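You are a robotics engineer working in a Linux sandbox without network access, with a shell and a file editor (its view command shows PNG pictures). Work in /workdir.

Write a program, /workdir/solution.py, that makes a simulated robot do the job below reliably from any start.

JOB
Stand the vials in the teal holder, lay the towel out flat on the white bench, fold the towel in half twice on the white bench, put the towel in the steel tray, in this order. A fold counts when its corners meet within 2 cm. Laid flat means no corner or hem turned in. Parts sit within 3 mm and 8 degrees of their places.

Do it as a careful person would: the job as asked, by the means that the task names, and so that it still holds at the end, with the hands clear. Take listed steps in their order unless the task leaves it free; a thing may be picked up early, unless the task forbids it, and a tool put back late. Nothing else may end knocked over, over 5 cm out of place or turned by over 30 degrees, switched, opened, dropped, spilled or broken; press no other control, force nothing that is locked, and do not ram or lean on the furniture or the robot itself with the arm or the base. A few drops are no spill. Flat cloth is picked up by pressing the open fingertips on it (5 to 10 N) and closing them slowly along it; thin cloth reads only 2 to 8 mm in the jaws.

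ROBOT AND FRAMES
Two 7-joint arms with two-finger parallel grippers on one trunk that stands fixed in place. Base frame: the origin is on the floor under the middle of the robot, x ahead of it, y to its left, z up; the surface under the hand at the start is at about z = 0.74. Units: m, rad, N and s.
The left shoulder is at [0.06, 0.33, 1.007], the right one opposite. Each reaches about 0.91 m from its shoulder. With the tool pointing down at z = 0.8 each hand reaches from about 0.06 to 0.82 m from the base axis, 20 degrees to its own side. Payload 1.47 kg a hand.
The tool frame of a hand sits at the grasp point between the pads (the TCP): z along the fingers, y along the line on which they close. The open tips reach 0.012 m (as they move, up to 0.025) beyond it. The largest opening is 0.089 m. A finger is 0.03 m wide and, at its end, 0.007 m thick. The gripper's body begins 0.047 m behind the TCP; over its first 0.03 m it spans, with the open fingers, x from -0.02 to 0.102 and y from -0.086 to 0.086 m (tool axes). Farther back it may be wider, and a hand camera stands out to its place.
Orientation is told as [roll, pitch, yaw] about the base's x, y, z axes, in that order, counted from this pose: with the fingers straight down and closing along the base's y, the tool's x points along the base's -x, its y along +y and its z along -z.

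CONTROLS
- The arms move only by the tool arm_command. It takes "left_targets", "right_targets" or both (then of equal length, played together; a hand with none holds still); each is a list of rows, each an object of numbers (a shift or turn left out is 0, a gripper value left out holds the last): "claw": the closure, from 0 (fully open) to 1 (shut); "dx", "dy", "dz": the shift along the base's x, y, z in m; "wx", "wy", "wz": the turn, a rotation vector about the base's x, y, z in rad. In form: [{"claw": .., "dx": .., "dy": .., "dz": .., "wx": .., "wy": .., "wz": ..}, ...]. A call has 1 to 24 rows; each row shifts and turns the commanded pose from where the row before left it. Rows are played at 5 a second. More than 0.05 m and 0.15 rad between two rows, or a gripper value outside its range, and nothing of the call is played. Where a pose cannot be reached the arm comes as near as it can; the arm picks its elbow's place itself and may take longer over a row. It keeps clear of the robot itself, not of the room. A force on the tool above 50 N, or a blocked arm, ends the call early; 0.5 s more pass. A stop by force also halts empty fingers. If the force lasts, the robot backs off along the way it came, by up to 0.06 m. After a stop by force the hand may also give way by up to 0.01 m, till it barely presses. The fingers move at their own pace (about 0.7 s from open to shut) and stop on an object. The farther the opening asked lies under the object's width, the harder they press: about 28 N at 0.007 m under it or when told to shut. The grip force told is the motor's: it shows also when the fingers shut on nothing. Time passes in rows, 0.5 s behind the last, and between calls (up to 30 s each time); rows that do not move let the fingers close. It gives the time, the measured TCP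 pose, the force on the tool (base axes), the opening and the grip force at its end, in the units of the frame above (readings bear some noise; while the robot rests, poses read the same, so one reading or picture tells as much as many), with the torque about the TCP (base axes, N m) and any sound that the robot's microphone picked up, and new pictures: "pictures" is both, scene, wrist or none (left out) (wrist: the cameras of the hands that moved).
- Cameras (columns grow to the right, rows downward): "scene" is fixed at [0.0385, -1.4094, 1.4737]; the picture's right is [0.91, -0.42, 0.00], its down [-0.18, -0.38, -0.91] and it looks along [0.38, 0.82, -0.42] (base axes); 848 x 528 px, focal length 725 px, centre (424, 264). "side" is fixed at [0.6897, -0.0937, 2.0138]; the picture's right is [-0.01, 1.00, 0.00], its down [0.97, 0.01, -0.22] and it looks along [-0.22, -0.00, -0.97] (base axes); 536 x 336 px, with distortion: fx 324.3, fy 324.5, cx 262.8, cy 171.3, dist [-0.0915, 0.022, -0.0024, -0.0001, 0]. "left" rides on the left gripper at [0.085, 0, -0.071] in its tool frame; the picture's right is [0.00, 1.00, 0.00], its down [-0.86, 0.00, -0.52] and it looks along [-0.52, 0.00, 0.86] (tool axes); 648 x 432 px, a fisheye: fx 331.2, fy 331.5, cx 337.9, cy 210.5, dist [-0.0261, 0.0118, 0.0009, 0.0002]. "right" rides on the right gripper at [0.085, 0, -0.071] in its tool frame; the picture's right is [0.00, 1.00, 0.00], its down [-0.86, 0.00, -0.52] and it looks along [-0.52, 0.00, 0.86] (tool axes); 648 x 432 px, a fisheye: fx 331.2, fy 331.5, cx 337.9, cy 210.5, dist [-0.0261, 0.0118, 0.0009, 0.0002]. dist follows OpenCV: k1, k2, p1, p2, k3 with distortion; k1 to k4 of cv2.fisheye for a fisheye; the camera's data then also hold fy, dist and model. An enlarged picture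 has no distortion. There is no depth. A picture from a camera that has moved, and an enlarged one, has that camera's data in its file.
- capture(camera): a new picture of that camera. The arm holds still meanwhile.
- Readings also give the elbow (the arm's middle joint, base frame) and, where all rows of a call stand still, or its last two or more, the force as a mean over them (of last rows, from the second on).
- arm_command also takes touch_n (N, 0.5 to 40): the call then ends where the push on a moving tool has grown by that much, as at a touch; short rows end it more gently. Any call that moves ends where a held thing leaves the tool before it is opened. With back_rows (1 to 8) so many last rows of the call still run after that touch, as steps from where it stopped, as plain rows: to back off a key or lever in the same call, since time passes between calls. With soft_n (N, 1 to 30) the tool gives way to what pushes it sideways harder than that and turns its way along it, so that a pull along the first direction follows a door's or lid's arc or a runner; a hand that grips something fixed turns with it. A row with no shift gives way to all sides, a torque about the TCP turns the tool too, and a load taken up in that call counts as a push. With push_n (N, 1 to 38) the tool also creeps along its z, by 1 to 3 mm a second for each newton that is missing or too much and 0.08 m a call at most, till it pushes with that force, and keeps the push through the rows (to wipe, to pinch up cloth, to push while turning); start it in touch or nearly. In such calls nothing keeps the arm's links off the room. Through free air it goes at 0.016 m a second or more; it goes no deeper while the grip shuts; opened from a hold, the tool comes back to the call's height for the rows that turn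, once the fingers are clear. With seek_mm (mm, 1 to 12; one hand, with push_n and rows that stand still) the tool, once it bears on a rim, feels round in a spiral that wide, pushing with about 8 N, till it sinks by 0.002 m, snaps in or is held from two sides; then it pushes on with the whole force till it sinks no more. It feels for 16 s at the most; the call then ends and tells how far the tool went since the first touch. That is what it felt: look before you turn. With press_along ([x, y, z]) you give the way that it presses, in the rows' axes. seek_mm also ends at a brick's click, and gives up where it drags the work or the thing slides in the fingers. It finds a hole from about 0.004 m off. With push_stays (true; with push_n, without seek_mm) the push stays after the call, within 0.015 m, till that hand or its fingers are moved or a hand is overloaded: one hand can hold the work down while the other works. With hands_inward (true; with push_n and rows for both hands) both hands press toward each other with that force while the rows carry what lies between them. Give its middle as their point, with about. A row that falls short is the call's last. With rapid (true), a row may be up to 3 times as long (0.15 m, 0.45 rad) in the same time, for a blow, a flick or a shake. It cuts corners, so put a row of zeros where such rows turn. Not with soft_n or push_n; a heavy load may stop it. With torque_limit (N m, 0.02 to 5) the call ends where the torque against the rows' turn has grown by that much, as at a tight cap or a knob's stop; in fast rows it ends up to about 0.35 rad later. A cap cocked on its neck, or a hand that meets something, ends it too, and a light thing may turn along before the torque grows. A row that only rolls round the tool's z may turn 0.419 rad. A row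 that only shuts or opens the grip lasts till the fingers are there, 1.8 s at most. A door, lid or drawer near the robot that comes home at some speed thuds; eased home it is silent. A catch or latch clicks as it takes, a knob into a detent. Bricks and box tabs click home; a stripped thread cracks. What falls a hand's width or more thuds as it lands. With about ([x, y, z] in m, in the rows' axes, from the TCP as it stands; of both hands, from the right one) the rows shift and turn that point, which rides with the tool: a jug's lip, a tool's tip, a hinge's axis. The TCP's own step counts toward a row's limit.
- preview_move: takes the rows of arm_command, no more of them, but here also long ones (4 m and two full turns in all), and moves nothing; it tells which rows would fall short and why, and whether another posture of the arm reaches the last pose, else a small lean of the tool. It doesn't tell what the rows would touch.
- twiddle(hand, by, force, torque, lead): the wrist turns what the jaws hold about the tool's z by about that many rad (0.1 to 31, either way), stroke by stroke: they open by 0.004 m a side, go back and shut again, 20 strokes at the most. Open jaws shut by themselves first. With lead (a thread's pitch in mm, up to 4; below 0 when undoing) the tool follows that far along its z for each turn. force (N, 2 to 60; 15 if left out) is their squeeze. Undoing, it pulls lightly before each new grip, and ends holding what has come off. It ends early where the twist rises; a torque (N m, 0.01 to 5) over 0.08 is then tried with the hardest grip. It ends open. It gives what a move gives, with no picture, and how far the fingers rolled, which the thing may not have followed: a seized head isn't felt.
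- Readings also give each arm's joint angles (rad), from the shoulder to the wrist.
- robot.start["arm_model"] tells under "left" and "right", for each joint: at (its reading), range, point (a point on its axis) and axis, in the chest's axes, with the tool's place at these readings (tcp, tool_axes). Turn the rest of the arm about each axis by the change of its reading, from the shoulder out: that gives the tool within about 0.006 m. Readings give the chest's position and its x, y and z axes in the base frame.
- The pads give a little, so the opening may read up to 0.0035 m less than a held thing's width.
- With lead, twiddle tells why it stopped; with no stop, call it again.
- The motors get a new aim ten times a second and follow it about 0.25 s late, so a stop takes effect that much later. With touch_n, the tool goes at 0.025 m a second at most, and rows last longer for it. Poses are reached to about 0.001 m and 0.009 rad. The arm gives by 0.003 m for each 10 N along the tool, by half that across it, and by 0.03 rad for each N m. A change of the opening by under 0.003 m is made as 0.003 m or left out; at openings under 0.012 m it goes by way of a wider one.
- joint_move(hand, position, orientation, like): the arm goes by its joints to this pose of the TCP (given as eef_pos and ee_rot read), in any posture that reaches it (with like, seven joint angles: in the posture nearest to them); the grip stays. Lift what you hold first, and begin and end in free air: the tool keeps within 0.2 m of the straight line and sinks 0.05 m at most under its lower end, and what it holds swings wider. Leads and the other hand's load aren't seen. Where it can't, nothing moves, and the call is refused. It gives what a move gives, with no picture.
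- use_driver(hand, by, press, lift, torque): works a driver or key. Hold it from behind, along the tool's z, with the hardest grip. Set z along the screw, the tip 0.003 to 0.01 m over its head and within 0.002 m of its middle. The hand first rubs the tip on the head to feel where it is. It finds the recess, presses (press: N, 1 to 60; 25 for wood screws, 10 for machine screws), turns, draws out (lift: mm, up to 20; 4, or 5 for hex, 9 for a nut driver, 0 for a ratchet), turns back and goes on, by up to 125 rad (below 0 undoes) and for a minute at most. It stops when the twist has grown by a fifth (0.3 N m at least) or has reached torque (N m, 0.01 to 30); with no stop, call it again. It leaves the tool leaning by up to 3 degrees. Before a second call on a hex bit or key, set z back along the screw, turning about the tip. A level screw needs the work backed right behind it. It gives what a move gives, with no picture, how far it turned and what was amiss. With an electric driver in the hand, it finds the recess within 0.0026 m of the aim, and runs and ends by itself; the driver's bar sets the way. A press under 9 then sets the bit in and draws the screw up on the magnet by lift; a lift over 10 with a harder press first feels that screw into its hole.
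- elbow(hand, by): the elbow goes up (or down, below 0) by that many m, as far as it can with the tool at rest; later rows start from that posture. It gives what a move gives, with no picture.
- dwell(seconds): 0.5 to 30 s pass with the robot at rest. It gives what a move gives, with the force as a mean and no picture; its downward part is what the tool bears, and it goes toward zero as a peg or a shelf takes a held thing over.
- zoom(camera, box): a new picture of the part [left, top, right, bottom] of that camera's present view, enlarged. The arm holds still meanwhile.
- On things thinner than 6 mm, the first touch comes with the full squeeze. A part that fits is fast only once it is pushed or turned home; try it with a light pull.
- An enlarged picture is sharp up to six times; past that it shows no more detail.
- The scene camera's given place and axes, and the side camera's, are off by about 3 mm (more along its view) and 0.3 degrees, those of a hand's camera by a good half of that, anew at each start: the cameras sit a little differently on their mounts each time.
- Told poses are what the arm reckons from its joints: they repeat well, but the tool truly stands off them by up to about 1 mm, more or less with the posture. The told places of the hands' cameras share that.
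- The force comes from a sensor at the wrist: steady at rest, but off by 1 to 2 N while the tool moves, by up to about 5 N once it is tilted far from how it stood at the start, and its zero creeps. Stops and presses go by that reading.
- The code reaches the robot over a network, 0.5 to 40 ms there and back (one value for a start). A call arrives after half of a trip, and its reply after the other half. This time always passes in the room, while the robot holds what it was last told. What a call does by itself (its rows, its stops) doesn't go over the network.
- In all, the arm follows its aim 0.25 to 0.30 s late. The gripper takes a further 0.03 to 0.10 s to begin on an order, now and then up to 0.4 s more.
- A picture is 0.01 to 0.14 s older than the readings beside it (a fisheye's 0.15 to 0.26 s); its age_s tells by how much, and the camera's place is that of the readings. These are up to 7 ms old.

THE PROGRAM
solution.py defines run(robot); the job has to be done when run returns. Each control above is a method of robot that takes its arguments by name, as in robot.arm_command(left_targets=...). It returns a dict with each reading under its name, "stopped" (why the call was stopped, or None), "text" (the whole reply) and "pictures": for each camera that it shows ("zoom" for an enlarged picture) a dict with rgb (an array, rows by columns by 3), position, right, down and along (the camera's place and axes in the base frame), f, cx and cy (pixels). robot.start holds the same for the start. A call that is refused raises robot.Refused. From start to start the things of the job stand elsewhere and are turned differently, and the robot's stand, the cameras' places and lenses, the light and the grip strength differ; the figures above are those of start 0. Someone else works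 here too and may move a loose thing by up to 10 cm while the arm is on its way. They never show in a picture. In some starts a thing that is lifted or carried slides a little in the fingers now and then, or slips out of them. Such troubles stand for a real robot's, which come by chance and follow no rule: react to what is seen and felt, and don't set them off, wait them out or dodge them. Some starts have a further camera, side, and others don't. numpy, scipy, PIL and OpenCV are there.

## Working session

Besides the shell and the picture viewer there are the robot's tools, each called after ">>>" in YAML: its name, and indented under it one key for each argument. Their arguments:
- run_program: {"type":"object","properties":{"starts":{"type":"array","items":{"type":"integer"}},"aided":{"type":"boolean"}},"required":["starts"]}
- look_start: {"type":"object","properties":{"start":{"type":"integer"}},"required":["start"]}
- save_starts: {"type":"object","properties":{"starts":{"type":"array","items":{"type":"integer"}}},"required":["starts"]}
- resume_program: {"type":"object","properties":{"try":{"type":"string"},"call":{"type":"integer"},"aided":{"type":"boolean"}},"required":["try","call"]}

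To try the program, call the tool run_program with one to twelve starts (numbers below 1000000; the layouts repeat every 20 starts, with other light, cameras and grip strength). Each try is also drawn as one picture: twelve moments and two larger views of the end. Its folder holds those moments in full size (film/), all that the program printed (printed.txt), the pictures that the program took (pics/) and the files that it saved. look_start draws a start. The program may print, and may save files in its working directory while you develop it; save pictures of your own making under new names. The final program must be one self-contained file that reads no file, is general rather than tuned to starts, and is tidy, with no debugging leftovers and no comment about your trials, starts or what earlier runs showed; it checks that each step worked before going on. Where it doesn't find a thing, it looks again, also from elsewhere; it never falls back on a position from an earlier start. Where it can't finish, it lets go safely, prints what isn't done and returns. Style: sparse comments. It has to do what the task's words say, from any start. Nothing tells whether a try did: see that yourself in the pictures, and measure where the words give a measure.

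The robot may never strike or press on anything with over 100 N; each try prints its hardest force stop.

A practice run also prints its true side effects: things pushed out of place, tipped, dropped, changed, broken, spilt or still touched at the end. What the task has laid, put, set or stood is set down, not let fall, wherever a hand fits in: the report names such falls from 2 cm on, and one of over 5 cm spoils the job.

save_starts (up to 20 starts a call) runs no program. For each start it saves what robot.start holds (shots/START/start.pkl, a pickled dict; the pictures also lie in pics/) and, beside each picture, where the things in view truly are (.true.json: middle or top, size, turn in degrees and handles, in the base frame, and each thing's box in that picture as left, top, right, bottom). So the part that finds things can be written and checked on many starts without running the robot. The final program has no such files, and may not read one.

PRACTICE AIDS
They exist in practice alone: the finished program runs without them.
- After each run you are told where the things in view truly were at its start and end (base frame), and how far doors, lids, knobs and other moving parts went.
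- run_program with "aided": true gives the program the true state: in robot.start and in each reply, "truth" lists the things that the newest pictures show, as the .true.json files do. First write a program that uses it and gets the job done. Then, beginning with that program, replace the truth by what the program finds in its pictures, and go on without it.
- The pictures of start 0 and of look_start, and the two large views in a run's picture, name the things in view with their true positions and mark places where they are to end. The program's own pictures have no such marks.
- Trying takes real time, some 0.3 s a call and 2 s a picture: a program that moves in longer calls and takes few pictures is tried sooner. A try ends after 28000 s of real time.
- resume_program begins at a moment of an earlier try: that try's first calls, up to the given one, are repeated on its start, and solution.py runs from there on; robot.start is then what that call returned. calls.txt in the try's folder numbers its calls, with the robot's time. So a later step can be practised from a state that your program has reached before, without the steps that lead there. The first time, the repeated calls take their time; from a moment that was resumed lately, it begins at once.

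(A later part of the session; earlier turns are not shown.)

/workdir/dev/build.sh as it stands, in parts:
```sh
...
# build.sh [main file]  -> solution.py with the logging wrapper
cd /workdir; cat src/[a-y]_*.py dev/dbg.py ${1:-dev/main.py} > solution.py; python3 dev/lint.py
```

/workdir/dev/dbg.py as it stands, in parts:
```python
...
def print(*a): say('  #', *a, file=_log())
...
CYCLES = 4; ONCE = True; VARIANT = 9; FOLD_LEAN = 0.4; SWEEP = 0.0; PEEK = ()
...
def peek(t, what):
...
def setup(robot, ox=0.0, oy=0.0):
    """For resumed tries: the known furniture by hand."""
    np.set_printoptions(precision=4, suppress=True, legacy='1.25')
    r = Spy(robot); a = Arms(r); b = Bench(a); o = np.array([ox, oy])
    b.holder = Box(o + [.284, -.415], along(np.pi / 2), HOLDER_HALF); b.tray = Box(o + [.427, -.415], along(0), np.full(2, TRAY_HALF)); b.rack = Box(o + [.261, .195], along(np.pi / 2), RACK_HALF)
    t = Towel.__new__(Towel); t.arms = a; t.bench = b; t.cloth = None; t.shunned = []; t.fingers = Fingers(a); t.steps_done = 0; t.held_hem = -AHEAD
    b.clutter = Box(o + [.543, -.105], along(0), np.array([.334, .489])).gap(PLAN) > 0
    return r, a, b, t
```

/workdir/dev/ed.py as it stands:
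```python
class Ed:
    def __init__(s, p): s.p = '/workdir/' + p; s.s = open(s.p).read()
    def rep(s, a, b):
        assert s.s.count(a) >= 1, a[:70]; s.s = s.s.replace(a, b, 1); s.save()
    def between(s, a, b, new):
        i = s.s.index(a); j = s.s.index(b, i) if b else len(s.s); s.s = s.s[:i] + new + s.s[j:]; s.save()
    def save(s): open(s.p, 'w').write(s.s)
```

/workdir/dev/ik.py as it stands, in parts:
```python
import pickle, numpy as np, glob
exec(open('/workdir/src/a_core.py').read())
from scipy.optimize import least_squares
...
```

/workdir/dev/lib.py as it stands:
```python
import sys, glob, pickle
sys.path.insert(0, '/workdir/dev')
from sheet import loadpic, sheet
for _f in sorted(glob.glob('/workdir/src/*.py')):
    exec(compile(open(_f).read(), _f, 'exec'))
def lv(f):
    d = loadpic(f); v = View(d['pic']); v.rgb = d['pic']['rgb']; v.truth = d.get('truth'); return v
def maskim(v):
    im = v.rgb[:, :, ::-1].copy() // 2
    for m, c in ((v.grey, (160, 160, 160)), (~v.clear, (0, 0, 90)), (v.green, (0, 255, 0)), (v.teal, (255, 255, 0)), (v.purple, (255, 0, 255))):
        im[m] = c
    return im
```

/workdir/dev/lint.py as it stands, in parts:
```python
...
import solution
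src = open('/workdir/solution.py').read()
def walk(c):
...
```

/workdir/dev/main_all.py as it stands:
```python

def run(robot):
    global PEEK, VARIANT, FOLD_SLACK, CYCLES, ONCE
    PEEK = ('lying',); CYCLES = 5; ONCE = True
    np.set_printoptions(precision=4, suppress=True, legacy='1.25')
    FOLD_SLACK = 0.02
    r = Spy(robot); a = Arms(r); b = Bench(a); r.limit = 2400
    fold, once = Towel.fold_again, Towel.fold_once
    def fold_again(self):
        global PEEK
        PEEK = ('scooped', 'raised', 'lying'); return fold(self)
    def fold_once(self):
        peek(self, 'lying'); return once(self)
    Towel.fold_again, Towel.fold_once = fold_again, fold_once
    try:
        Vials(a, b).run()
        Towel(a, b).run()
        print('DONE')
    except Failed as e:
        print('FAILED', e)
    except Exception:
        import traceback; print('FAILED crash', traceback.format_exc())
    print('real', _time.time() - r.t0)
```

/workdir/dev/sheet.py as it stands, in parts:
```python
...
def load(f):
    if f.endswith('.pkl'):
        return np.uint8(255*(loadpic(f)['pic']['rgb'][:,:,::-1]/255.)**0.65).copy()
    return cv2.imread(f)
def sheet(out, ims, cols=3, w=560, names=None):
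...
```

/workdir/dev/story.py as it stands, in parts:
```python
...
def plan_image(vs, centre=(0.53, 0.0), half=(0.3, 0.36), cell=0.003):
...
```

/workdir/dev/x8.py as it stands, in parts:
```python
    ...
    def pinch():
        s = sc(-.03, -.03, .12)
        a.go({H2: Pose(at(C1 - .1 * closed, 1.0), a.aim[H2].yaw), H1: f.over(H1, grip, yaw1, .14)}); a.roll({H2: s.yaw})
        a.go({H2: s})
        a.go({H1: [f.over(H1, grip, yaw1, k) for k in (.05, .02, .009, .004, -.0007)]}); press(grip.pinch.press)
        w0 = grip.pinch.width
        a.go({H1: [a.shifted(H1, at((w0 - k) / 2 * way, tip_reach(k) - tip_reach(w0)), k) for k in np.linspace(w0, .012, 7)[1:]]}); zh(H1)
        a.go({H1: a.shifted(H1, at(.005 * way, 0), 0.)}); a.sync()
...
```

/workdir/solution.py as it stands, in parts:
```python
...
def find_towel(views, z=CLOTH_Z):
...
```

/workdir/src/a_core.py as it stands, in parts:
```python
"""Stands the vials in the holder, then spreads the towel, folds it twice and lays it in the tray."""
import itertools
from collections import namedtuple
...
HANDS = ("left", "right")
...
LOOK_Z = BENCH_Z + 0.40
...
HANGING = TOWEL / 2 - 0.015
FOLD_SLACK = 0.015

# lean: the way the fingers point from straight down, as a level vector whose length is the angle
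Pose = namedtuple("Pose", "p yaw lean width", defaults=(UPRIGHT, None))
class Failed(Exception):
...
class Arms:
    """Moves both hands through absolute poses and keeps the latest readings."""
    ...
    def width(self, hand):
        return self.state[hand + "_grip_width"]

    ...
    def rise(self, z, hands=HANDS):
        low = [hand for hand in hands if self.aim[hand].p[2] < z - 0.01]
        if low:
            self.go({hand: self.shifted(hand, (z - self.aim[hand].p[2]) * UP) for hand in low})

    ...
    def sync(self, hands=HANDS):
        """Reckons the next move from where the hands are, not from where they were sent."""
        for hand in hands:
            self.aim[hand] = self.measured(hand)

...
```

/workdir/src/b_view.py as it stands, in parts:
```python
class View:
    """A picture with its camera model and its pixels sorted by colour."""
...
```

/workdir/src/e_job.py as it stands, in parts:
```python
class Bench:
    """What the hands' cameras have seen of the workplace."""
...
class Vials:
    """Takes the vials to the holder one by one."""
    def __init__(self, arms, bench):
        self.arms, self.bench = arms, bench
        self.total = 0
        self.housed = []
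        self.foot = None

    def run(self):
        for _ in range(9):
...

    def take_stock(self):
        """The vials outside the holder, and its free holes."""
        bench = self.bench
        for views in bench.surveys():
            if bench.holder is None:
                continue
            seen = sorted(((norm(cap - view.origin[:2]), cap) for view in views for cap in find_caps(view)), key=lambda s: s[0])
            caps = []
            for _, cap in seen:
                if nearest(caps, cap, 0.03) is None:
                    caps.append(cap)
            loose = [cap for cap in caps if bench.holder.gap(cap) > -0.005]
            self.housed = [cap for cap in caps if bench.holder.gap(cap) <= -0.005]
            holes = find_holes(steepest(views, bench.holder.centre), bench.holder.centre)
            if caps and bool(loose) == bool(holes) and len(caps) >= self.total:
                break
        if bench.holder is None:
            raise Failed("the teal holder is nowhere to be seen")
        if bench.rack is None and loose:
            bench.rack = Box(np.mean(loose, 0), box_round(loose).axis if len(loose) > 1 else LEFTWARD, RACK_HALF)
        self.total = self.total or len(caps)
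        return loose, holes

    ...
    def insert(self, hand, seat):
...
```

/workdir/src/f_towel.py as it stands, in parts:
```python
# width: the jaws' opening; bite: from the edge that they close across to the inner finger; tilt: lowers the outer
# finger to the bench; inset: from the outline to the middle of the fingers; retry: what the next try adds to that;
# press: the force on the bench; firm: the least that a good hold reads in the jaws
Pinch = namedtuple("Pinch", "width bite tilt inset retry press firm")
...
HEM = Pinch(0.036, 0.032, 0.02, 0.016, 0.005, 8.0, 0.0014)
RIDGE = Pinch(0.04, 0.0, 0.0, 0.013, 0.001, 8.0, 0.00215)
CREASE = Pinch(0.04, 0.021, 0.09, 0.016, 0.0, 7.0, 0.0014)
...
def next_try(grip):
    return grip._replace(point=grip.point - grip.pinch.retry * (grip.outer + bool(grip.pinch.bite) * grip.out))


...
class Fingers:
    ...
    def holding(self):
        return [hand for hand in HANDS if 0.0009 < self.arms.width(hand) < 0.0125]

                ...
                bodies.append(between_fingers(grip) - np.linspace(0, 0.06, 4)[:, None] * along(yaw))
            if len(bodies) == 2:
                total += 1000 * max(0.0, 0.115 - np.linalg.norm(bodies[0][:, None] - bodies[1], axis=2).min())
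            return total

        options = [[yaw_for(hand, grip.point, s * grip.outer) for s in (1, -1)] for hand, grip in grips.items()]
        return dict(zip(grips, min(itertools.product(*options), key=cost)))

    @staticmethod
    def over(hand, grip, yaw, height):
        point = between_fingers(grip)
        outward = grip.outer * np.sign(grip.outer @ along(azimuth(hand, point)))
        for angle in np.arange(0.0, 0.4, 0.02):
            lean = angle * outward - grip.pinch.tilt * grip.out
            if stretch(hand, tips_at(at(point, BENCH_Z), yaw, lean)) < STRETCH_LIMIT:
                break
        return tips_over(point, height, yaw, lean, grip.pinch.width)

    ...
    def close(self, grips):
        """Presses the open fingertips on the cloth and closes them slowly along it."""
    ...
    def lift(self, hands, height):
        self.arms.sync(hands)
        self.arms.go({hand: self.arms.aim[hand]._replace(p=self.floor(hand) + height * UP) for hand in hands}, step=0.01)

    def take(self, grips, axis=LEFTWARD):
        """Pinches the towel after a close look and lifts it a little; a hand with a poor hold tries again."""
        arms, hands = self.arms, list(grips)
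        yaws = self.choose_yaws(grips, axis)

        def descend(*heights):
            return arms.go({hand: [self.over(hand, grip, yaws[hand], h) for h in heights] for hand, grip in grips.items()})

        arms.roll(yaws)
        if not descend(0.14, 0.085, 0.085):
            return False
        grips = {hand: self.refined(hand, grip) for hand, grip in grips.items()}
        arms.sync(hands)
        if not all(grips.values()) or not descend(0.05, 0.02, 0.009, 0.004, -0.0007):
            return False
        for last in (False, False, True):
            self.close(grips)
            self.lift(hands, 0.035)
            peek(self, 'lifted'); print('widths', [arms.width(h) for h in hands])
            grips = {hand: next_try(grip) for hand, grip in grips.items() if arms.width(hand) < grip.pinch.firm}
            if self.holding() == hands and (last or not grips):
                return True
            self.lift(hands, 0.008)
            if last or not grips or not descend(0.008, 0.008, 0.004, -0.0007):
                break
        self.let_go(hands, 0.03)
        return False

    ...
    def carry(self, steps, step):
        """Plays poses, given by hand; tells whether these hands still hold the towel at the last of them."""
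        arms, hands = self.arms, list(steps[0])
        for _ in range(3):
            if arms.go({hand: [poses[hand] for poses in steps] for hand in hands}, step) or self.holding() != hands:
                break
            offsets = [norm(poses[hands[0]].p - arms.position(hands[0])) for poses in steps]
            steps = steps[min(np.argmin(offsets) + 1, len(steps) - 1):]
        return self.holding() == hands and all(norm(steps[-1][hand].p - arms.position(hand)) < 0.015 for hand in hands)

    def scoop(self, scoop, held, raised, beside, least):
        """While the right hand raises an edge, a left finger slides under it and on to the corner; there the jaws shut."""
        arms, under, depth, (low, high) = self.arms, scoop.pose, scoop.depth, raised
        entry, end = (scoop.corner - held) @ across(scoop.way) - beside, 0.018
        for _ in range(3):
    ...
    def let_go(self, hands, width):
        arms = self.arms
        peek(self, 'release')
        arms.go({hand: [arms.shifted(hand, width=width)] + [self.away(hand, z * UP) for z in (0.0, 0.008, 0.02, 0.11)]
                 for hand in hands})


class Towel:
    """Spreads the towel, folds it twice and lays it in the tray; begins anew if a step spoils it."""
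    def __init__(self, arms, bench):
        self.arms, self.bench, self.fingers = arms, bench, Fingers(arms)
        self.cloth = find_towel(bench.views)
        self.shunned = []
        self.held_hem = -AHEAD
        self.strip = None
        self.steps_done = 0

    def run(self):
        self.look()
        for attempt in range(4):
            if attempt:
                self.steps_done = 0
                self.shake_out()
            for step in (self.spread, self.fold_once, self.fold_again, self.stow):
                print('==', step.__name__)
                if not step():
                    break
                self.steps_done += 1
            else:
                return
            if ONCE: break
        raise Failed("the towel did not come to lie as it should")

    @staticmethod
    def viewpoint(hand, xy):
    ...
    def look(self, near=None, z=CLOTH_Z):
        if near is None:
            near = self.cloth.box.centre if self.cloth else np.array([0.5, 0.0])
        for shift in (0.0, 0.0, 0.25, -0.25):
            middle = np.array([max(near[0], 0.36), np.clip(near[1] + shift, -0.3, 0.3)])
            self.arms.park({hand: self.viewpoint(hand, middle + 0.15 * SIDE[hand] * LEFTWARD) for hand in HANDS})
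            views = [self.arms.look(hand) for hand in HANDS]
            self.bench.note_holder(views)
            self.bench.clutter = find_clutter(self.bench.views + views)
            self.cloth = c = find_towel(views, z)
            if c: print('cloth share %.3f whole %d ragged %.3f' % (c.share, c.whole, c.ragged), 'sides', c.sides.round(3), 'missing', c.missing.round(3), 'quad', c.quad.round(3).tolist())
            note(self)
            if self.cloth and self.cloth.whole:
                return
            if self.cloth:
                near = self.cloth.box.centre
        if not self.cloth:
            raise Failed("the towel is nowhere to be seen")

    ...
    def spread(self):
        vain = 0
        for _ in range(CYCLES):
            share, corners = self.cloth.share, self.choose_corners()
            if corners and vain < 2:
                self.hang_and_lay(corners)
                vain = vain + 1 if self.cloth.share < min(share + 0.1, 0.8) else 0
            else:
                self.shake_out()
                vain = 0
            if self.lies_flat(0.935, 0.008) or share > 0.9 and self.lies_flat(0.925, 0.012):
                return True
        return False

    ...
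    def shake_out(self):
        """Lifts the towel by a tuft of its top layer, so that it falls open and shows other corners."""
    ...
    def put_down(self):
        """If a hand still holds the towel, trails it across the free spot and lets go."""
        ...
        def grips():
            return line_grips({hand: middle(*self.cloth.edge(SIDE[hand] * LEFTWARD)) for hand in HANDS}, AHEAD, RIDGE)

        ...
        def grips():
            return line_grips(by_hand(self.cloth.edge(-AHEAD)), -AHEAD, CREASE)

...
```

```bash
cd /workdir && python3 - <<'E'
import sys; sys.path.insert(0, 'dev')
from ed import Ed
e = Ed('src/f_towel.py')
e.rep('''retry: what the next try adds to that;
# press: the force on the bench; firm: the least that a good hold reads in the jaws''', '''retry: what another try, if any, adds
# to that; press: the force on the bench; firm: the least that a good hold reads in the jaws''')
e.rep('0.013, 0.001, 8.0, 0.00215)', '0.013, 0.0, 8.0, 0.00215)')
e.rep('''        for last in (False, False, True):
''', '''        for last in (False, False, True) if all(grip.pinch.retry for grip in grips.values()) else (True,):
''')
e.rep('''            if self.holding() == hands and (last or not grips):
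                return True''', '''            if self.holding() == hands and all(last and grip.pinch.retry for grip in grips.values()):
                return True''')
e.between('''    def run(self):
        self.look()''', '    @staticmethod\n    def viewpoint', '''    def run(self):
        self.look()
        for attempt in range(4):
            self.steps_done = 1
            if attempt and self.cloth.share < 0.6:
                self.shake_out()
            for step in (self.spread, self.fold_once, self.fold_again, self.stow):
                print('==', step.__name__)
                if not step():
                    break
                self.steps_done += 1
            else:
                return
            if ONCE: break
        raise Failed("the towel did not come to lie as it should")

''')
e.rep('''        self.strip = None
        self.steps_done = 0''', '''        self.strip = None
        self.steps_done = 1''')
E
sed -n '/def take(self/,/def draw_taut/p' src/f_towel.py
```

```text
    def take(self, grips, axis=LEFTWARD):
        """Pinches the towel after a close look and lifts it a little; a hand with a poor hold tries again."""
        arms, hands = self.arms, list(grips)
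        yaws = self.choose_yaws(grips, axis)

        def descend(*heights):
            return arms.go({hand: [self.over(hand, grip, yaws[hand], h) for h in heights] for hand, grip in grips.items()})

        arms.roll(yaws)
        if not descend(0.14, 0.085, 0.085):
            return False
        grips = {hand: self.refined(hand, grip) for hand, grip in grips.items()}
        arms.sync(hands)
        if not all(grips.values()) or not descend(0.05, 0.02, 0.009, 0.004, -0.0007):
            return False
        for last in (False, False, True) if all(grip.pinch.retry for grip in grips.values()) else (True,):
            self.close(grips)
            self.lift(hands, 0.035)
            peek(self, 'lifted'); print('widths', [arms.width(h) for h in hands])
            grips = {hand: next_try(grip) for hand, grip in grips.items() if arms.width(hand) < grip.pinch.firm}
            if self.holding() == hands and all(last and grip.pinch.retry for grip in grips.values()):
                return True
            self.lift(hands, 0.008)
            if last or not grips or not descend(0.008, 0.008, 0.004, -0.0007):
                break
        self.let_go(hands, 0.03)
        return False

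    def draw_taut(self, hold, xy, z, apart):
```

```bash
cd /workdir && python3 - <<'E'
import sys; sys.path.insert(0, 'dev')
from ed import Ed
e = Ed('src/f_towel.py')
e.between('        for last in (False, False, True) if', '        self.let_go(hands, 0.03)', '''        for _ in range(3):
            self.close(grips)
            self.lift(hands, 0.035)
            peek(self, 'lifted'); print('widths', [arms.width(h) for h in hands])
            grips = {hand: next_try(grip) for hand, grip in grips.items() if arms.width(hand) < grip.pinch.firm}
            if self.holding() == hands and not grips:
                return True
            self.lift(hands, 0.008)
            if not any(grip.pinch.retry for grip in grips.values()) or not descend(0.008, 0.008, 0.004, -0.0007):
                break
''')
e.rep('''            self.cloth = c = find_towel(views, z)
            if c: print('cloth''', '''            self.cloth = find_towel(views, z)
            if (c := self.cloth): print('cloth''')
e.rep("self.steps_done = 1\n            if attempt", "self.to_do = list(TOWEL_STEPS)\n            if attempt")
e.rep("self.steps_done += 1", "self.to_do.pop(0)")
e.rep("self.steps_done = 1", "self.to_do = list(TOWEL_STEPS)")
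e.rep('''    @staticmethod
    def viewpoint''', '''    def give_up(self):
        self.put_down()

    @staticmethod
    def viewpoint''')
e = Ed('src/a_core.py')
e.rep('''FOLD_SLACK = 0.015
''', '''FOLD_SLACK = 0.015
TOWEL_STEPS = ("lay the towel out flat", "fold it in half", "fold it again", "put it in the tray")
''')
e = Ed('src/e_job.py')
e.rep('''        self.foot = None
''', '''        self.foot = None
        self.to_do = ["stand the vials in the holder", *TOWEL_STEPS]
''')
e.rep('''    def take_stock(self):''', '''    def give_up(self):
        for hand in filter(self.holding, HANDS):
            self.put_down(hand)

    def take_stock(self):''')
e = Ed('dev/dbg.py'); e.rep('t.steps_done = 0', 't.to_do = list(TOWEL_STEPS)')
E
cat > src/z_run.py <<'E'


def run(robot):
    arms = Arms(robot)
    bench = Bench(arms)
    work = Vials(arms, bench)
    try:
        work.run()
        work = Towel(arms, bench)
        work.run()
    except (Failed, robot.Refused) as trouble:
        print(f"Stopped: {trouble}. Not done: {', '.join(work.to_do)}.")
        with contextlib.suppress(robot.Refused):
            arms.sync()
            work.give_up()
            arms.rise(LOOK_Z)
E
sed -i 's/^import itertools/import contextlib\nimport itertools/' src/a_core.py
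cat > dev/final.py <<'E'
# the sources without their logging lines -> solution.py
import glob, re, subprocess
s = ''.join(open(f).read() for f in sorted(glob.glob('/workdir/src/*.py')))
s = re.sub(r"^ *(print\('(?!tray seen)|peek\(|note\(|if ONCE|if \(c := ).*\n", '', s, flags=re.M)
s = re.sub(r"print\('tray seen', (bench.note_holder\(\[arms.look\(\"left\"\)\]\)).*", r'\1', s)
s = s.replace('range(CYCLES)', 'range(8)')
assert not re.search(r"peek|note\(|print\('|ONCE|CYCLES", s)
open('/workdir/solution.py', 'w').write(s)
subprocess.run(['python3', '/workdir/dev/lint.py'])
E
python3 dev/final.py; wc solution.py; awk 'length > 130' solution.py | wc -l; dev/build.sh dev/main_all.py; python3 dev/mock.py
```

```text
 1468  8328 70104 solution.py
10
0 None done 112
11 None done 112
4 None done 112
19 10 done 136
1 60 done 193
```

```bash
cd /workdir && python3 dev/final.py && cp -r src old/src082
```

```text
(no output)
```

>>> run_program:
  starts: [540,541,543,544,546,548,551,555,559,564,571,579]

```text
start 540: the program ran to its end; ended at 774 s after 411 calls; force stops 0; side effects: none; picture: runs/082_start540/film.png
truly, at the start (base frame, m): spore vial middle [0.261, 0.24, 0.774], turned -90.0 degrees; spore vial middle [0.261, 0.195, 0.774], turned -90.0 degrees; spore vial middle [0.261, 0.15, 0.774], turned -90.0 degrees; towel middle [0.473, 0.19, 0.761], its own corners [[0.473, 0.168, 0.741], [0.423, 0.067, 0.75], [0.546, 0.221, 0.741], [0.496, 0.336, 0.741]], 24% lying open; white bench top [0.543, -0.105, 0.74], turned -90.0 degrees; tray top [0.427, -0.415, 0.744], turned -90.0 degrees; measuring flask middle [0.809, 0.295, 0.845], turned -80.0 degrees; steel tray middle [0.409, -0.415, 0.76], turned -90.0 degrees
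truly, at the end (base frame, m): spore vial middle [0.284, -0.371, 0.774], turned -90.0 degrees; spore vial middle [0.284, -0.416, 0.774], turned -103.0 degrees; spore vial middle [0.283, -0.46, 0.774], turned -90.0 degrees; towel middle [0.427, -0.408, 0.748], its own corners [[0.512, -0.321, 0.752], [0.5, -0.324, 0.745], [0.511, -0.322, 0.745], [0.513, -0.326, 0.752]], 27% lying open; white bench top [0.543, -0.105, 0.74], turned -90.0 degrees; tray top [0.427, -0.415, 0.744], turned -90.0 degrees; steel tray middle [0.409, -0.415, 0.76], turned -90.0 degrees

start 541: the program ran to its end; ended at 324 s after 168 calls; force stops 0; side effects: none; picture: runs/082_start541/film.png
truly, at the start (base frame, m): spore vial middle [0.261, 0.34, 0.774], turned -90.0 degrees; spore vial middle [0.261, 0.295, 0.774], turned -90.0 degrees; spore vial middle [0.261, 0.25, 0.774], turned -90.0 degrees; towel middle [0.473, 0.29, 0.761], its own corners [[0.473, 0.268, 0.741], [0.423, 0.167, 0.75], [0.546, 0.321, 0.741], [0.496, 0.436, 0.741]], 24% lying open; white bench top [0.543, -0.005, 0.74], turned -90.0 degrees; tray top [0.427, -0.315, 0.744], turned -90.0 degrees; steel tray middle [0.409, -0.315, 0.76], turned -90.0 degrees; measuring flask middle [0.809, 0.395, 0.845], turned -80.0 degrees; funnel lid middle [0.274, 0.725, 0.752], turned -90.0 degrees; guard filter middle [0.399, 0.795, 0.765], turned -90.0 degrees; measuring cylinder middle [0.809, 0.615, 0.865], turned -100.0 degrees
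truly, at the end (base frame, m): spore vial middle [0.284, -0.271, 0.774], turned -84.0 degrees; spore vial middle [0.284, -0.317, 0.774], turned -90.0 degrees; spore vial middle [0.284, -0.362, 0.774], turned -90.0 degrees; towel middle [0.428, -0.308, 0.747], its own corners [[0.508, -0.214, 0.752], [0.502, -0.214, 0.754], [0.502, -0.218, 0.745], [0.505, -0.218, 0.749]], 26% lying open; white bench top [0.543, -0.005, 0.74], turned -90.0 degrees; tray top [0.427, -0.316, 0.744], turned -90.0 degrees; steel tray middle [0.409, -0.316, 0.76], turned -90.0 degrees

start 543: the program ran to its end; ended at 574 s after 287 calls; force stops 0; side effects: none; picture: runs/082_start543/film.png
truly, at the start (base frame, m): spore vial middle [0.261, 0.34, 0.774], turned -90.0 degrees; spore vial middle [0.261, 0.295, 0.774], turned -90.0 degrees; spore vial middle [0.261, 0.25, 0.774], turned -90.0 degrees; towel middle [0.473, 0.29, 0.761], its own corners [[0.473, 0.268, 0.741], [0.423, 0.167, 0.75], [0.546, 0.321, 0.741], [0.496, 0.436, 0.741]], 24% lying open; white bench top [0.543, -0.005, 0.74], turned -90.0 degrees; tray top [0.427, -0.315, 0.744], turned -90.0 degrees; steel tray middle [0.409, -0.315, 0.76], turned -90.0 degrees
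truly, at the end (base frame, m): spore vial middle [0.284, -0.271, 0.774], turned -76.0 degrees; spore vial middle [0.284, -0.315, 0.774], turned -90.0 degrees; spore vial middle [0.284, -0.361, 0.774], turned -89.0 degrees; towel middle [0.425, -0.323, 0.748], its own corners [[0.496, -0.229, 0.757], [0.513, -0.232, 0.746], [0.508, -0.231, 0.745], [0.504, -0.254, 0.745]], 28% lying open; white bench top [0.543, -0.005, 0.74], turned -90.0 degrees; tray top [0.427, -0.315, 0.744], turned -90.0 degrees; steel tray middle [0.409, -0.315, 0.76], turned -90.0 degrees

start 544: the program ran to its end; ended at 984 s after 527 calls; force stops 0; side effects: none; picture: runs/082_start544/film.png
truly, at the start (base frame, m): spore vial middle [0.361, 0.24, 0.774], turned -90.0 degrees; spore vial middle [0.361, 0.195, 0.774], turned -90.0 degrees; spore vial middle [0.361, 0.15, 0.774], turned -90.0 degrees; towel middle [0.573, 0.19, 0.761], its own corners [[0.573, 0.168, 0.741], [0.523, 0.067, 0.75], [0.646, 0.221, 0.741], [0.596, 0.336, 0.741]], 24% lying open; white bench top [0.643, -0.105, 0.74], turned -90.0 degrees; tray top [0.527, -0.415, 0.744], turned -90.0 degrees; steel tray middle [0.509, -0.415, 0.76], turned -90.0 degrees
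truly, at the end (base frame, m): spore vial middle [0.383, -0.37, 0.774], turned -110.0 degrees; spore vial middle [0.383, -0.415, 0.774], turned -101.0 degrees; spore vial middle [0.383, -0.46, 0.774], turned -100.0 degrees; towel middle [0.527, -0.41, 0.748], its own corners [[0.603, -0.321, 0.749], [0.599, -0.327, 0.745], [0.608, -0.321, 0.745], [0.61, -0.323, 0.745]], 26% lying open; white bench top [0.643, -0.105, 0.74], turned -90.0 degrees; tray top [0.526, -0.415, 0.744], turned -90.0 degrees; steel tray middle [0.508, -0.415, 0.76], turned -90.0 degrees

start 546: the program ran to its end; ended at 449 s after 238 calls; force stops 0; side effects: none; picture: runs/082_start546/film.png
truly, at the start (base frame, m): spore vial middle [0.311, 0.24, 0.774], turned -90.0 degrees; spore vial middle [0.311, 0.195, 0.774], turned -90.0 degrees; spore vial middle [0.311, 0.15, 0.774], turned -90.0 degrees; towel middle [0.523, 0.19, 0.761], its own corners [[0.523, 0.168, 0.741], [0.473, 0.067, 0.75], [0.596, 0.221, 0.741], [0.546, 0.336, 0.741]], 24% lying open; white bench top [0.593, -0.105, 0.74], turned -90.0 degrees; tray top [0.477, -0.415, 0.744], turned -90.0 degrees; steel tray middle [0.459, -0.415, 0.76], turned -90.0 degrees
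truly, at the end (base frame, m): spore vial middle [0.331, -0.371, 0.774], turned -52.0 degrees; spore vial middle [0.331, -0.416, 0.774], turned -90.0 degrees; spore vial middle [0.331, -0.461, 0.774], turned -80.0 degrees; towel middle [0.48, -0.411, 0.747], its own corners [[0.565, -0.321, 0.752], [0.558, -0.321, 0.755], [0.556, -0.321, 0.745], [0.562, -0.32, 0.747]], 26% lying open; white bench top [0.593, -0.105, 0.74], turned -90.0 degrees; tray top [0.474, -0.415, 0.744], turned -90.0 degrees; steel tray middle [0.456, -0.415, 0.76], turned -90.0 degrees

start 548: the program ran to its end; ended at 319 s after 165 calls; force stops 0; side effects: none; picture: runs/082_start548/film.png
truly, at the start (base frame, m): spore vial middle [0.261, 0.24, 0.774], turned -90.0 degrees; spore vial middle [0.261, 0.195, 0.774], turned -90.0 degrees; spore vial middle [0.261, 0.15, 0.774], turned -90.0 degrees; towel middle [0.473, 0.19, 0.761], its own corners [[0.473, 0.168, 0.741], [0.423, 0.067, 0.75], [0.546, 0.221, 0.741], [0.496, 0.336, 0.741]], 24% lying open; white bench top [0.543, -0.105, 0.74], turned -90.0 degrees; tray top [0.427, -0.415, 0.744], turned -90.0 degrees; steel tray middle [0.409, -0.415, 0.76], turned -90.0 degrees
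truly, at the end (base frame, m): spore vial middle [0.284, -0.371, 0.774], turned -89.0 degrees; spore vial middle [0.284, -0.416, 0.774], turned -89.0 degrees; spore vial middle [0.284, -0.461, 0.774], turned -90.0 degrees; towel middle [0.434, -0.408, 0.747], its own corners [[0.519, -0.322, 0.749], [0.513, -0.317, 0.753], [0.513, -0.322, 0.745], [0.52, -0.322, 0.745]], 27% lying open; white bench top [0.543, -0.105, 0.74], turned -90.0 degrees; tray top [0.427, -0.415, 0.744], turned -90.0 degrees; steel tray middle [0.409, -0.416, 0.76], turned -90.0 degrees

start 551: the program ran to its end; ended at 313 s after 160 calls; force stops 0; side effects: none; picture: runs/082_start551/film.png
truly, at the start (base frame, m): spore vial middle [0.411, 0.29, 0.774], turned -90.0 degrees; spore vial middle [0.411, 0.245, 0.774], turned -90.0 degrees; spore vial middle [0.411, 0.2, 0.774], turned -90.0 degrees; towel middle [0.623, 0.24, 0.761], its own corners [[0.623, 0.218, 0.741], [0.573, 0.117, 0.75], [0.696, 0.271, 0.741], [0.646, 0.386, 0.741]], 24% lying open; white bench top [0.693, -0.055, 0.74], turned -90.0 degrees; tray top [0.577, -0.365, 0.744], turned -90.0 degrees; steel tray middle [0.559, -0.365, 0.76], turned -90.0 degrees
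truly, at the end (base frame, m): spore vial middle [0.434, -0.32, 0.774], turned -89.0 degrees; spore vial middle [0.434, -0.366, 0.774], turned -90.0 degrees; spore vial middle [0.434, -0.411, 0.774], turned -90.0 degrees; towel middle [0.576, -0.35, 0.747], its own corners [[0.656, -0.256, 0.754], [0.649, -0.255, 0.755], [0.65, -0.261, 0.745], [0.656, -0.259, 0.747]], 27% lying open; white bench top [0.693, -0.055, 0.74], turned -90.0 degrees; tray top [0.577, -0.365, 0.744], turned -90.0 degrees; steel tray middle [0.559, -0.365, 0.76], turned -90.0 degrees

start 555: the program ran to its end; ended at 433 s after 223 calls; force stops 0; side effects: none; picture: runs/082_start555/film.png
truly, at the start (base frame, m): spore vial middle [0.411, 0.29, 0.774], turned -90.0 degrees; spore vial middle [0.411, 0.245, 0.774], turned -90.0 degrees; spore vial middle [0.411, 0.2, 0.774], turned -90.0 degrees; towel middle [0.623, 0.24, 0.761], its own corners [[0.623, 0.218, 0.741], [0.573, 0.117, 0.75], [0.696, 0.271, 0.741], [0.646, 0.386, 0.741]], 24% lying open; white bench top [0.693, -0.055, 0.74], turned -90.0 degrees; tray top [0.577, -0.365, 0.744], turned -90.0 degrees; steel tray middle [0.559, -0.365, 0.76], turned -90.0 degrees
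truly, at the end (base frame, m): spore vial middle [0.433, -0.32, 0.774], turned -89.0 degrees; spore vial middle [0.435, -0.365, 0.774], turned -89.0 degrees; spore vial middle [0.434, -0.41, 0.774], turned -89.0 degrees; towel middle [0.578, -0.358, 0.747], its own corners [[0.655, -0.274, 0.745], [0.65, -0.264, 0.751], [0.66, -0.268, 0.751], [0.664, -0.275, 0.747]], 27% lying open; white bench top [0.693, -0.055, 0.74], turned -90.0 degrees; tray top [0.577, -0.365, 0.744], turned -90.0 degrees; steel tray middle [0.559, -0.365, 0.76], turned -90.0 degrees

start 559: the program ran to its end; ended at 1181 s after 652 calls; force stops 0; side effects: none; picture: runs/082_start559/film.png
truly, at the start (base frame, m): spore vial middle [0.311, 0.39, 0.774], turned -90.0 degrees; spore vial middle [0.311, 0.345, 0.774], turned -90.0 degrees; spore vial middle [0.311, 0.3, 0.774], turned -90.0 degrees; towel middle [0.523, 0.34, 0.761], its own corners [[0.523, 0.318, 0.741], [0.473, 0.217, 0.75], [0.596, 0.371, 0.741], [0.546, 0.486, 0.741]], 24% lying open; white bench top [0.593, 0.045, 0.74], turned -90.0 degrees; tray top [0.477, -0.265, 0.744], turned -90.0 degrees; funnel lid middle [0.324, 0.775, 0.752], turned -90.0 degrees; steel tray middle [0.459, -0.265, 0.76], turned -90.0 degrees; guard filter middle [0.449, 0.845, 0.765], turned -90.0 degrees
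truly, at the end (base frame, m): spore vial middle [0.333, -0.221, 0.774], turned -89.0 degrees; spore vial middle [0.333, -0.266, 0.774], turned -89.0 degrees; spore vial middle [0.334, -0.31, 0.774], turned -78.0 degrees; towel middle [0.455, 0.176, 0.747], its own corners [[0.36, -0.056, 0.751], [0.559, 0.162, 0.743], [0.488, 0.274, 0.755], [0.553, 0.177, 0.743]], 43% lying open; white bench top [0.593, 0.045, 0.74], turned -90.0 degrees; tray top [0.476, -0.265, 0.744], turned -90.0 degrees
Stopped: the towel did not come to lie as it should. Not done: lay the towel out flat, fold it in half, fold it again, put it in the tray.

start 564: the program ran to its end; ended at 863 s after 470 calls; force stops 0; side effects: none; picture: runs/082_start564/film.png
truly, at the start (base frame, m): spore vial middle [0.361, 0.24, 0.774], turned -90.0 degrees; spore vial middle [0.361, 0.195, 0.774], turned -90.0 degrees; spore vial middle [0.361, 0.15, 0.774], turned -90.0 degrees; towel middle [0.573, 0.19, 0.761], its own corners [[0.573, 0.168, 0.741], [0.523, 0.067, 0.75], [0.646, 0.221, 0.741], [0.596, 0.336, 0.741]], 24% lying open; white bench top [0.643, -0.105, 0.74], turned -90.0 degrees; tray top [0.527, -0.415, 0.744], turned -90.0 degrees; steel tray middle [0.509, -0.415, 0.76], turned -90.0 degrees
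truly, at the end (base frame, m): spore vial middle [0.385, -0.37, 0.774], turned -89.0 degrees; spore vial middle [0.384, -0.415, 0.774], turned -88.0 degrees; spore vial middle [0.383, -0.46, 0.774], turned -89.0 degrees; towel middle [0.614, -0.008, 0.742], its own corners [[0.451, -0.194, 0.741], [0.783, -0.175, 0.745], [0.768, 0.175, 0.744], [0.478, 0.128, 0.745]], 93% lying open; white bench top [0.643, -0.105, 0.74], turned -90.0 degrees; tray top [0.527, -0.415, 0.744], turned -90.0 degrees
Stopped: the towel did not come to lie as it should. Not done: lay the towel out flat, fold it in half, fold it again, put it in the tray.

start 571: the program ran to its end; ended at 350 s after 181 calls; force stops 0; side effects: none; picture: runs/082_start571/film.png
truly, at the start (base frame, m): spore vial middle [0.411, 0.29, 0.774], turned -90.0 degrees; spore vial middle [0.411, 0.245, 0.774], turned -90.0 degrees; spore vial middle [0.411, 0.2, 0.774], turned -90.0 degrees; towel middle [0.623, 0.24, 0.761], its own corners [[0.623, 0.218, 0.741], [0.573, 0.117, 0.75], [0.696, 0.271, 0.741], [0.646, 0.386, 0.741]], 24% lying open; white bench top [0.693, -0.055, 0.74], turned -90.0 degrees; tray top [0.577, -0.365, 0.744], turned -90.0 degrees; steel tray middle [0.559, -0.365, 0.76], turned -90.0 degrees
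truly, at the end (base frame, m): spore vial middle [0.434, -0.319, 0.774], turned -91.0 degrees; spore vial middle [0.434, -0.365, 0.774], turned -91.0 degrees; spore vial middle [0.433, -0.41, 0.774], turned -91.0 degrees; towel middle [0.578, -0.356, 0.747], its own corners [[0.662, -0.269, 0.748], [0.652, -0.265, 0.753], [0.649, -0.265, 0.745], [0.655, -0.265, 0.747]], 26% lying open; white bench top [0.693, -0.055, 0.74], turned -90.0 degrees; tray top [0.577, -0.365, 0.744], turned -90.0 degrees; steel tray middle [0.559, -0.365, 0.76], turned -90.0 degrees

start 579: the program ran to its end; ended at 322 s after 168 calls; force stops 0; side effects: none; picture: runs/082_start579/film.png
truly, at the start (base frame, m): spore vial middle [0.311, 0.39, 0.774], turned -90.0 degrees; spore vial middle [0.311, 0.345, 0.774], turned -90.0 degrees; spore vial middle [0.311, 0.3, 0.774], turned -90.0 degrees; towel middle [0.523, 0.34, 0.761], its own corners [[0.523, 0.318, 0.741], [0.473, 0.217, 0.75], [0.596, 0.371, 0.741], [0.546, 0.486, 0.741]], 24% lying open; white bench top [0.593, 0.045, 0.74], turned -90.0 degrees; tray top [0.477, -0.265, 0.744], turned -90.0 degrees; steel tray middle [0.459, -0.265, 0.76], turned -90.0 degrees
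truly, at the end (base frame, m): spore vial middle [0.332, -0.222, 0.774], turned -91.0 degrees; spore vial middle [0.332, -0.267, 0.774], turned -91.0 degrees; spore vial middle [0.333, -0.311, 0.774], turned -91.0 degrees; towel middle [0.481, -0.255, 0.747], its own corners [[0.566, -0.168, 0.749], [0.557, -0.162, 0.755], [0.56, -0.167, 0.745], [0.565, -0.168, 0.747]], 26% lying open; white bench top [0.593, 0.045, 0.74], turned -90.0 degrees; tray top [0.475, -0.265, 0.744], turned -90.0 degrees; steel tray middle [0.457, -0.266, 0.76], turned -90.0 degrees
```

```bash
cd /workdir; ls runs/082_start546/pics | head -8; cat runs/082_start546/pics/$(ls runs/082_start546/pics | grep json | sed -n 5p); echo; cat dev/story.py dev/sheet.py; head -20 runs/082_start546/calls.txt
```

```text
000_left.json
000_left.png
000_right.json
000_right.png
000_scene.json
000_scene.png
000_side.json
000_side.png
{"position": [0.2263, 0.2204, 1.222], "right": [-0.0031, 1.0, 0.0011], "down": [0.9239, 0.0025, 0.3828], "along": [0.3828, 0.0022, -0.9239], "f": 331.2, "cx": 337.9, "cy": 210.5, "fy": 331.5, "dist": [-0.0261, 0.0118, 0.0009, 0.0002], "model": "fisheye", "age_s": 0.22}
# story.py run-dirs : one row per run of plan-view mosaics at each two-camera look, with true corners
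exec(open('/workdir/dev/lib.py').read())
import re, os
def plan_image(vs, centre=(0.53, 0.0), half=(0.3, 0.36), cell=0.003):
    g = grid(np.array(centre), along(0.0), half, cell); tot = 0; w = 1e-9
    for v in vs:
        c = v.sample(np.dstack([v.rgb, v.clear]), g, CLOTH_Z); n = (((g - v.origin[:2]) ** 2).sum(2) + 0.05) ** -8 * (c[..., 3] > 0.99)
        tot = tot + c[..., :3] * n[..., None]; w = w + n
    im = np.uint8(np.clip(255 * (tot / w[..., None] / 255) ** 0.75, 0, 255))[:, :, ::-1].copy()
    for t in vs[-1].truth or []:
        if t['name'] == 'towel':
            for i, p in enumerate(t['own_corners']):
                q = np.rint((p[:2] - g[0, 0]) / cell).astype(int); cv2.circle(im, (q[1], q[0]), 2, [(0,0,255),(255,0,0),(0,255,255),(255,0,255)][i], -1)
    return im
def looks(d):
    fs = sorted(glob.glob(d + '/p*_left.pkl')); out = []
    for f in fs:
        n = int(re.search(r'p(\d+)_left', f).group(1)); g = '%s/p%03d_right.pkl' % (d, n + 1)
        if os.path.exists(g) and pickle.load(open(f, 'rb'))['pic']['position'][2] > 1.1: out.append((n, f, g))
    return out
if __name__ == '__main__':
    skip = int(os.environ.get('SKIP', 1)); cols = int(os.environ.get('COLS', 8)); ims = []; names = []
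    for d in sys.argv[1:]:
        L = looks(d)[skip:][:int(os.environ.get('MAX', 99))]
        for n, f, g in L:
            vs = [lv(f), lv(g)]; c = find_towel(vs)
            ims.append(plan_image(vs, c.box.centre if c else (0.5, 0), (0.24, 0.28), 0.56 / (1920 // cols))); names.append(d.split('start')[-1] + ':%d' % (n + 1))
        while len(ims) % cols and not os.environ.get('PACK'): ims.append(np.zeros((9, 90, 3), np.uint8)); names.append('')
    sheet('/workdir/view/s.png', ims, cols, 1920 // cols, names)
import sys, cv2, pickle, numpy as np
def loadpic(f):
    d=pickle.load(open(f,'rb'))
    if 'png' in d['pic']: d['pic']['rgb']=cv2.imdecode(d['pic'].pop('png'),1)
    return d
def load(f):
    if f.endswith('.pkl'):
        return np.uint8(255*(loadpic(f)['pic']['rgb'][:,:,::-1]/255.)**0.65).copy()
    return cv2.imread(f)
def sheet(out, ims, cols=3, w=560, names=None):
    cells=[]
    for i,im in enumerate(ims):
        s=w/im.shape[1]; im=cv2.resize(im,None,fx=s,fy=s,interpolation=cv2.INTER_AREA)[:, :w]
        if names: cv2.putText(im,names[i],(4,16),0,0.5,(0,0,255),1)
        cells.append(im)
    rows=[]
    for i in range(0,len(cells),cols):
        cs=cells[i:i+cols]; h=max(c.shape[0] for c in cs)
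        row=np.zeros((h,w*cols,3),np.uint8)
        for j,c in enumerate(cs): row[:c.shape[0],j*w:j*w+c.shape[1]]=c
        rows.append(row)
    cv2.imwrite(out,np.vstack(rows))
if __name__=='__main__':
    cols=int(sys.argv[1]); w=int(sys.argv[2]); fs=sys.argv[3:]
    sheet('/workdir/view/s.png',[load(f) for f in fs],cols,w,[f.split('/')[-1][:-4] for f in fs])
1 1.9 s arm_command
2 1.9 s capture
3 2.0 s capture
4 5.1 s arm_command
5 7.0 s joint_move
6 10.6 s arm_command
7 10.6 s capture
8 12.1 s arm_command
9 13.1 s arm_command
10 14.4 s arm_command
11 19.0 s arm_command
12 19.1 s capture
13 20.7 s arm_command
14 23.9 s arm_command
15 24.9 s arm_command
16 26.1 s arm_command
17 30.1 s arm_command
18 30.1 s capture
19 31.5 s arm_command
20 32.7 s arm_command
```

```bash
cd /workdir && ls runs/082_start546/pics | grep png | tr '\n' ' '; cat > dev/ustory.py <<'E'
# ustory.py run-dirs : plan views and outline figures of unaided runs
__name__ = 'x'; exec(open('/workdir/dev/story.py').read())
import json
def lu(f):
    p = json.load(open(f[:-4] + '.json')); p['rgb'] = cv2.imread(f)[:, :, ::-1]; v = View(p); v.rgb = p['rgb']; v.truth = None; return v
def ulooks(d):
    out = []
    for f in sorted(glob.glob(d + '/pics/*_left.png'))[1:]:
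        n = int(os.path.basename(f)[:3]); g = '%s/pics/%03d_right.png' % (d, n + 1)
        if os.path.exists(g):
            j = json.load(open(f[:-4] + '.json'))
            if j['position'][2] > 1.1 and abs(j['right'][0]) > .95: out.append((n, f, g))
    return out
if sys.argv[0].endswith('ustory.py'):
    cols = int(os.environ.get('COLS', 8)); ims = []; names = []
    for d in sys.argv[1:]:
        for n, f, g in ulooks(d)[1:][:int(os.environ.get('MAX', 99))]:
            vs = [lu(f), lu(g)]; c = find_towel(vs)
            if c: print(d[-3:], n + 1, 'sh%.3f' % c.share, (c.sides * 1e3).round().astype(int), 'r%d m%d' % (c.ragged * 1e3, c.missing.max() * 1e3), end=' | ')
            ims.append(plan_image(vs, c.box.centre if c else (0.5, 0), (0.24, 0.28), 0.56 / (1920 // cols))); names.append(d.split('start')[-1] + ':%d' % (n + 1))
        print()
        while len(ims) % cols and not os.environ.get('PACK'): ims.append(np.zeros((9, 90, 3), np.uint8)); names.append('')
    sheet('/workdir/view/s.png', ims, cols, 1920 // cols, names)
E
COLS=10 MAX=20 python3 dev/ustory.py runs/082_start{540,543,544,546,555,559,564,571}
```

```text
000_left.png 000_right.png 000_scene.png 000_side.png 002_left.png 003_right.png 009_right.png 015_right.png 023_right.png 029_right.png 037_right.png 047_left.png 048_right.png 057_right.png 059_right.png 066_right.png 076_left.png 077_right.png 086_right.png 088_right.png 112_left.png 113_right.png 122_right.png 124_right.png 130_right.png 135_right.png 142_left.png 143_right.png 148_left.png 149_right.png 153_left.png 154_right.png 173_left.png 174_right.png 176_left.png 177_right.png 193_left.png 194_right.png 197_left.png 198_right.png 215_left.png 228_left.png 230_left.png 240_left.png 241_right.png 243_right.png 253_left.png 272_left.png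 279_left.png 280_right.png 540 85 sh0.507 [285 321 179 266] r18 m52 | 540 110 sh0.969 [356 353 353 348] r3 m8 | 540 160 sh0.258 [179 181 189 181] r3 m7 | 540 199 sh0.248 [169 192 193 166] r17 m12 | 540 227 sh0.312 [249 170 297 138] r29 m40 | 540 250 sh0.425 [150 214 304 202] r40 m28 | 540 270 sh0.365 [218 201 346 211] r34 m51 | 540 290 sh0.357 [223 194 358 219] r35 m59 | 540 318 sh0.308 [267 164 315 149] r28 m22 | 540 340 sh0.506 [289 198 445 251] r42 m56 | 540 359 sh0.921 [355 332 352 341] r9 m12 | 540 379 sh0.960 [357 351 353 344] r3 m12 | 540 424 sh0.252 [180 179 181 181] r2 m6 | 540 461 sh0.257 [181 183 184 180] r2 m4 | 
543 84 sh0.533 [266 326 141 287] r21 m45 | 543 110 sh0.974 [360 346 354 354] r2 m8 | 543 160 sh0.259 [179 186 183 182] r2 m6 | 543 198 sh0.239 [164 163 192 188] r24 m13 | 543 227 sh0.337 [340 141 359 152] r23 m74 | 543 249 sh0.949 [364 349 341 344] r4 m7 | 543 295 sh0.260 [188 175 187 184] r5 m14 | 543 332 sh0.263 [183 177 190 189] r4 m10 | 
544 139 sh0.414 [278 184 416 188] r28 m61 | 544 161 sh0.940 [349 331 353 360] r8 m15 | 544 181 sh0.960 [357 347 357 345] r3 m7 | 544 236 sh0.293 [208 169 232 175] r7 m8 | 544 272 sh0.214 [239 162 226  95] r24 m29 | 544 294 sh0.310 [245 188 103 195] r30 m22 | 544 298 sh0.309 [252 187 110 194] r29 m21 | 544 326 sh0.345 [328 153 288 172] r22 m49 | 544 343 sh0.355 [301 123 406 164] r31 m44 | 544 363 sh0.470 [252 221 421 232] r35 m81 | 544 387 sh0.750 [327 356 307 258] r49 m17 | 544 406 sh0.888 [339 335 354 335] r16 m33 | 544 424 sh0.874 [340 329 348 335] r19 m28 | 544 443 sh0.881 [340 323 350 342] r16 m30 | 544 462 sh0.885 [341 330 351 339] r18 m29 | 544 481 sh0.906 [350 339 356 334] r15 m31 | 544 503 sh0.947 [348 355 350 346] r7 m14 | 544 547 sh0.247 [180 177 181 174] r5 m5 | 544 583 sh0.262 [181 183 186 185] r2 m8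 | 
546 174 sh0.459 [301 262 248 186] r13 m39 | 546 194 sh0.944 [358 337 355 341] r2 m2 | 546 241 sh0.257 [184 186 176 182] r2 m6 | 546 280 sh0.255 [184 178 179 180] r1 m3 | 
555 86 sh0.475 [219 286 141 261] r17 m25 | 555 112 sh0.792 [346 273 325 339] r50 m28 | 555 136 sh0.808 [322 329 364 279] r45 m18 | 555 157 sh0.926 [338 351 360 337] r12 m12 | 555 177 sh0.963 [357 349 354 347] r1 m9 | 555 225 sh0.248 [178 171 185 180] r2 m6 | 555 263 sh0.263 [177 181 195 185] r4 m8 | 
559 97 sh0.498 [185 321  31 332] r15 m39 | 559 121 sh0.953 [345 353 354 349] r5 m10 | 559 172 sh0.249 [182 174 178 181] r2 m4 | 559 211 sh0.229 [160 161 191 178] r18 m10 | 559 262 sh0.599 [218 269 326 299] r51 m19 | 559 285 sh0.853 [352 328 340 313] r12 m24 | 559 304 sh0.848 [344 321 346 314] r4 m10 | 559 322 sh0.900 [326 354 353 339] r26 m37 | 559 341 sh0.907 [346 346 343 342] r19 m36 | 559 360 sh0.927 [345 353 352 342] r16 m35 | 559 386 sh0.909 [348 348 340 339] r11 m20 | 559 405 sh0.929 [346 351 353 341] r12 m29 | 559 424 sh0.860 [359 349 322 314] r33 m22 | 559 443 sh0.939 [345 345 352 355] r12 m30 | 559 461 sh0.943 [343 351 353 353] r7 m30 | 559 478 sh0.934 [338 353 353 350] r11 m30 | 559 496 sh0.929 [340 352 346 351] r9 m29 | 559 515 sh0.915 [332 350 343 351] r9 m29 | 559 532 sh0.891 [352 339 349 320] r13 m29 | 559 550 sh0.889 [353 329 351 326] r11 m29 | 
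564 86 sh0.516 [293 287 162 227] r38 m23 | 564 112 sh0.963 [355 353 352 347] r6 m7 | 564 163 sh0.255 [176 178 189 182] r2 m6 | 564 201 sh0.251 [170 191 195 168] r16 m13 | 564 228 sh0.356 [408 118 362 171] r27 m60 | 564 255 sh0.697 [304 305 356 250] r44 m22 | 564 260 sh0.697 [305 305 357 250] r45 m22 | 564 264 sh0.696 [305 304 356 249] r44 m21 | 564 291 sh0.232 [334 111 316  89] r21 m22 | 564 313 sh0.407 [378 177 348   9] r48 m17 | 564 333 sh0.819 [356 324 308 315] r27 m25 | 564 352 sh0.882 [363 340 334 318] r15 m27 | 564 356 sh0.883 [363 339 334 319] r15 m28 | 564 360 sh0.881 [363 338 335 319] r15 m27 | 564 364 sh0.880 [362 338 334 319] r15 m27 | 564 384 sh0.884 [360 332 347 317] r14 m25 | 564 389 sh0.882 [359 333 345 318] r13 m25 | 564 393 sh0.881 [358 331 346 318] r14 m24 | 564 411 sh0.942 [357 351 355 336] r7 m13 | 564 431 sh0.947 [354 352 357 338] r7 m25 | 
571 85 sh0.465 [155 312   8 325] r59 m48 | 571 109 sh0.959 [355 352 355 346] r3 m27 | 571 130 sh0.957 [357 343 358 346] r3 m8 | 571 179 sh0.248 [179 179 179 176] r2 m4 | 571 216 sh0.261 [189 180 180 182] r2 m5 | 
```

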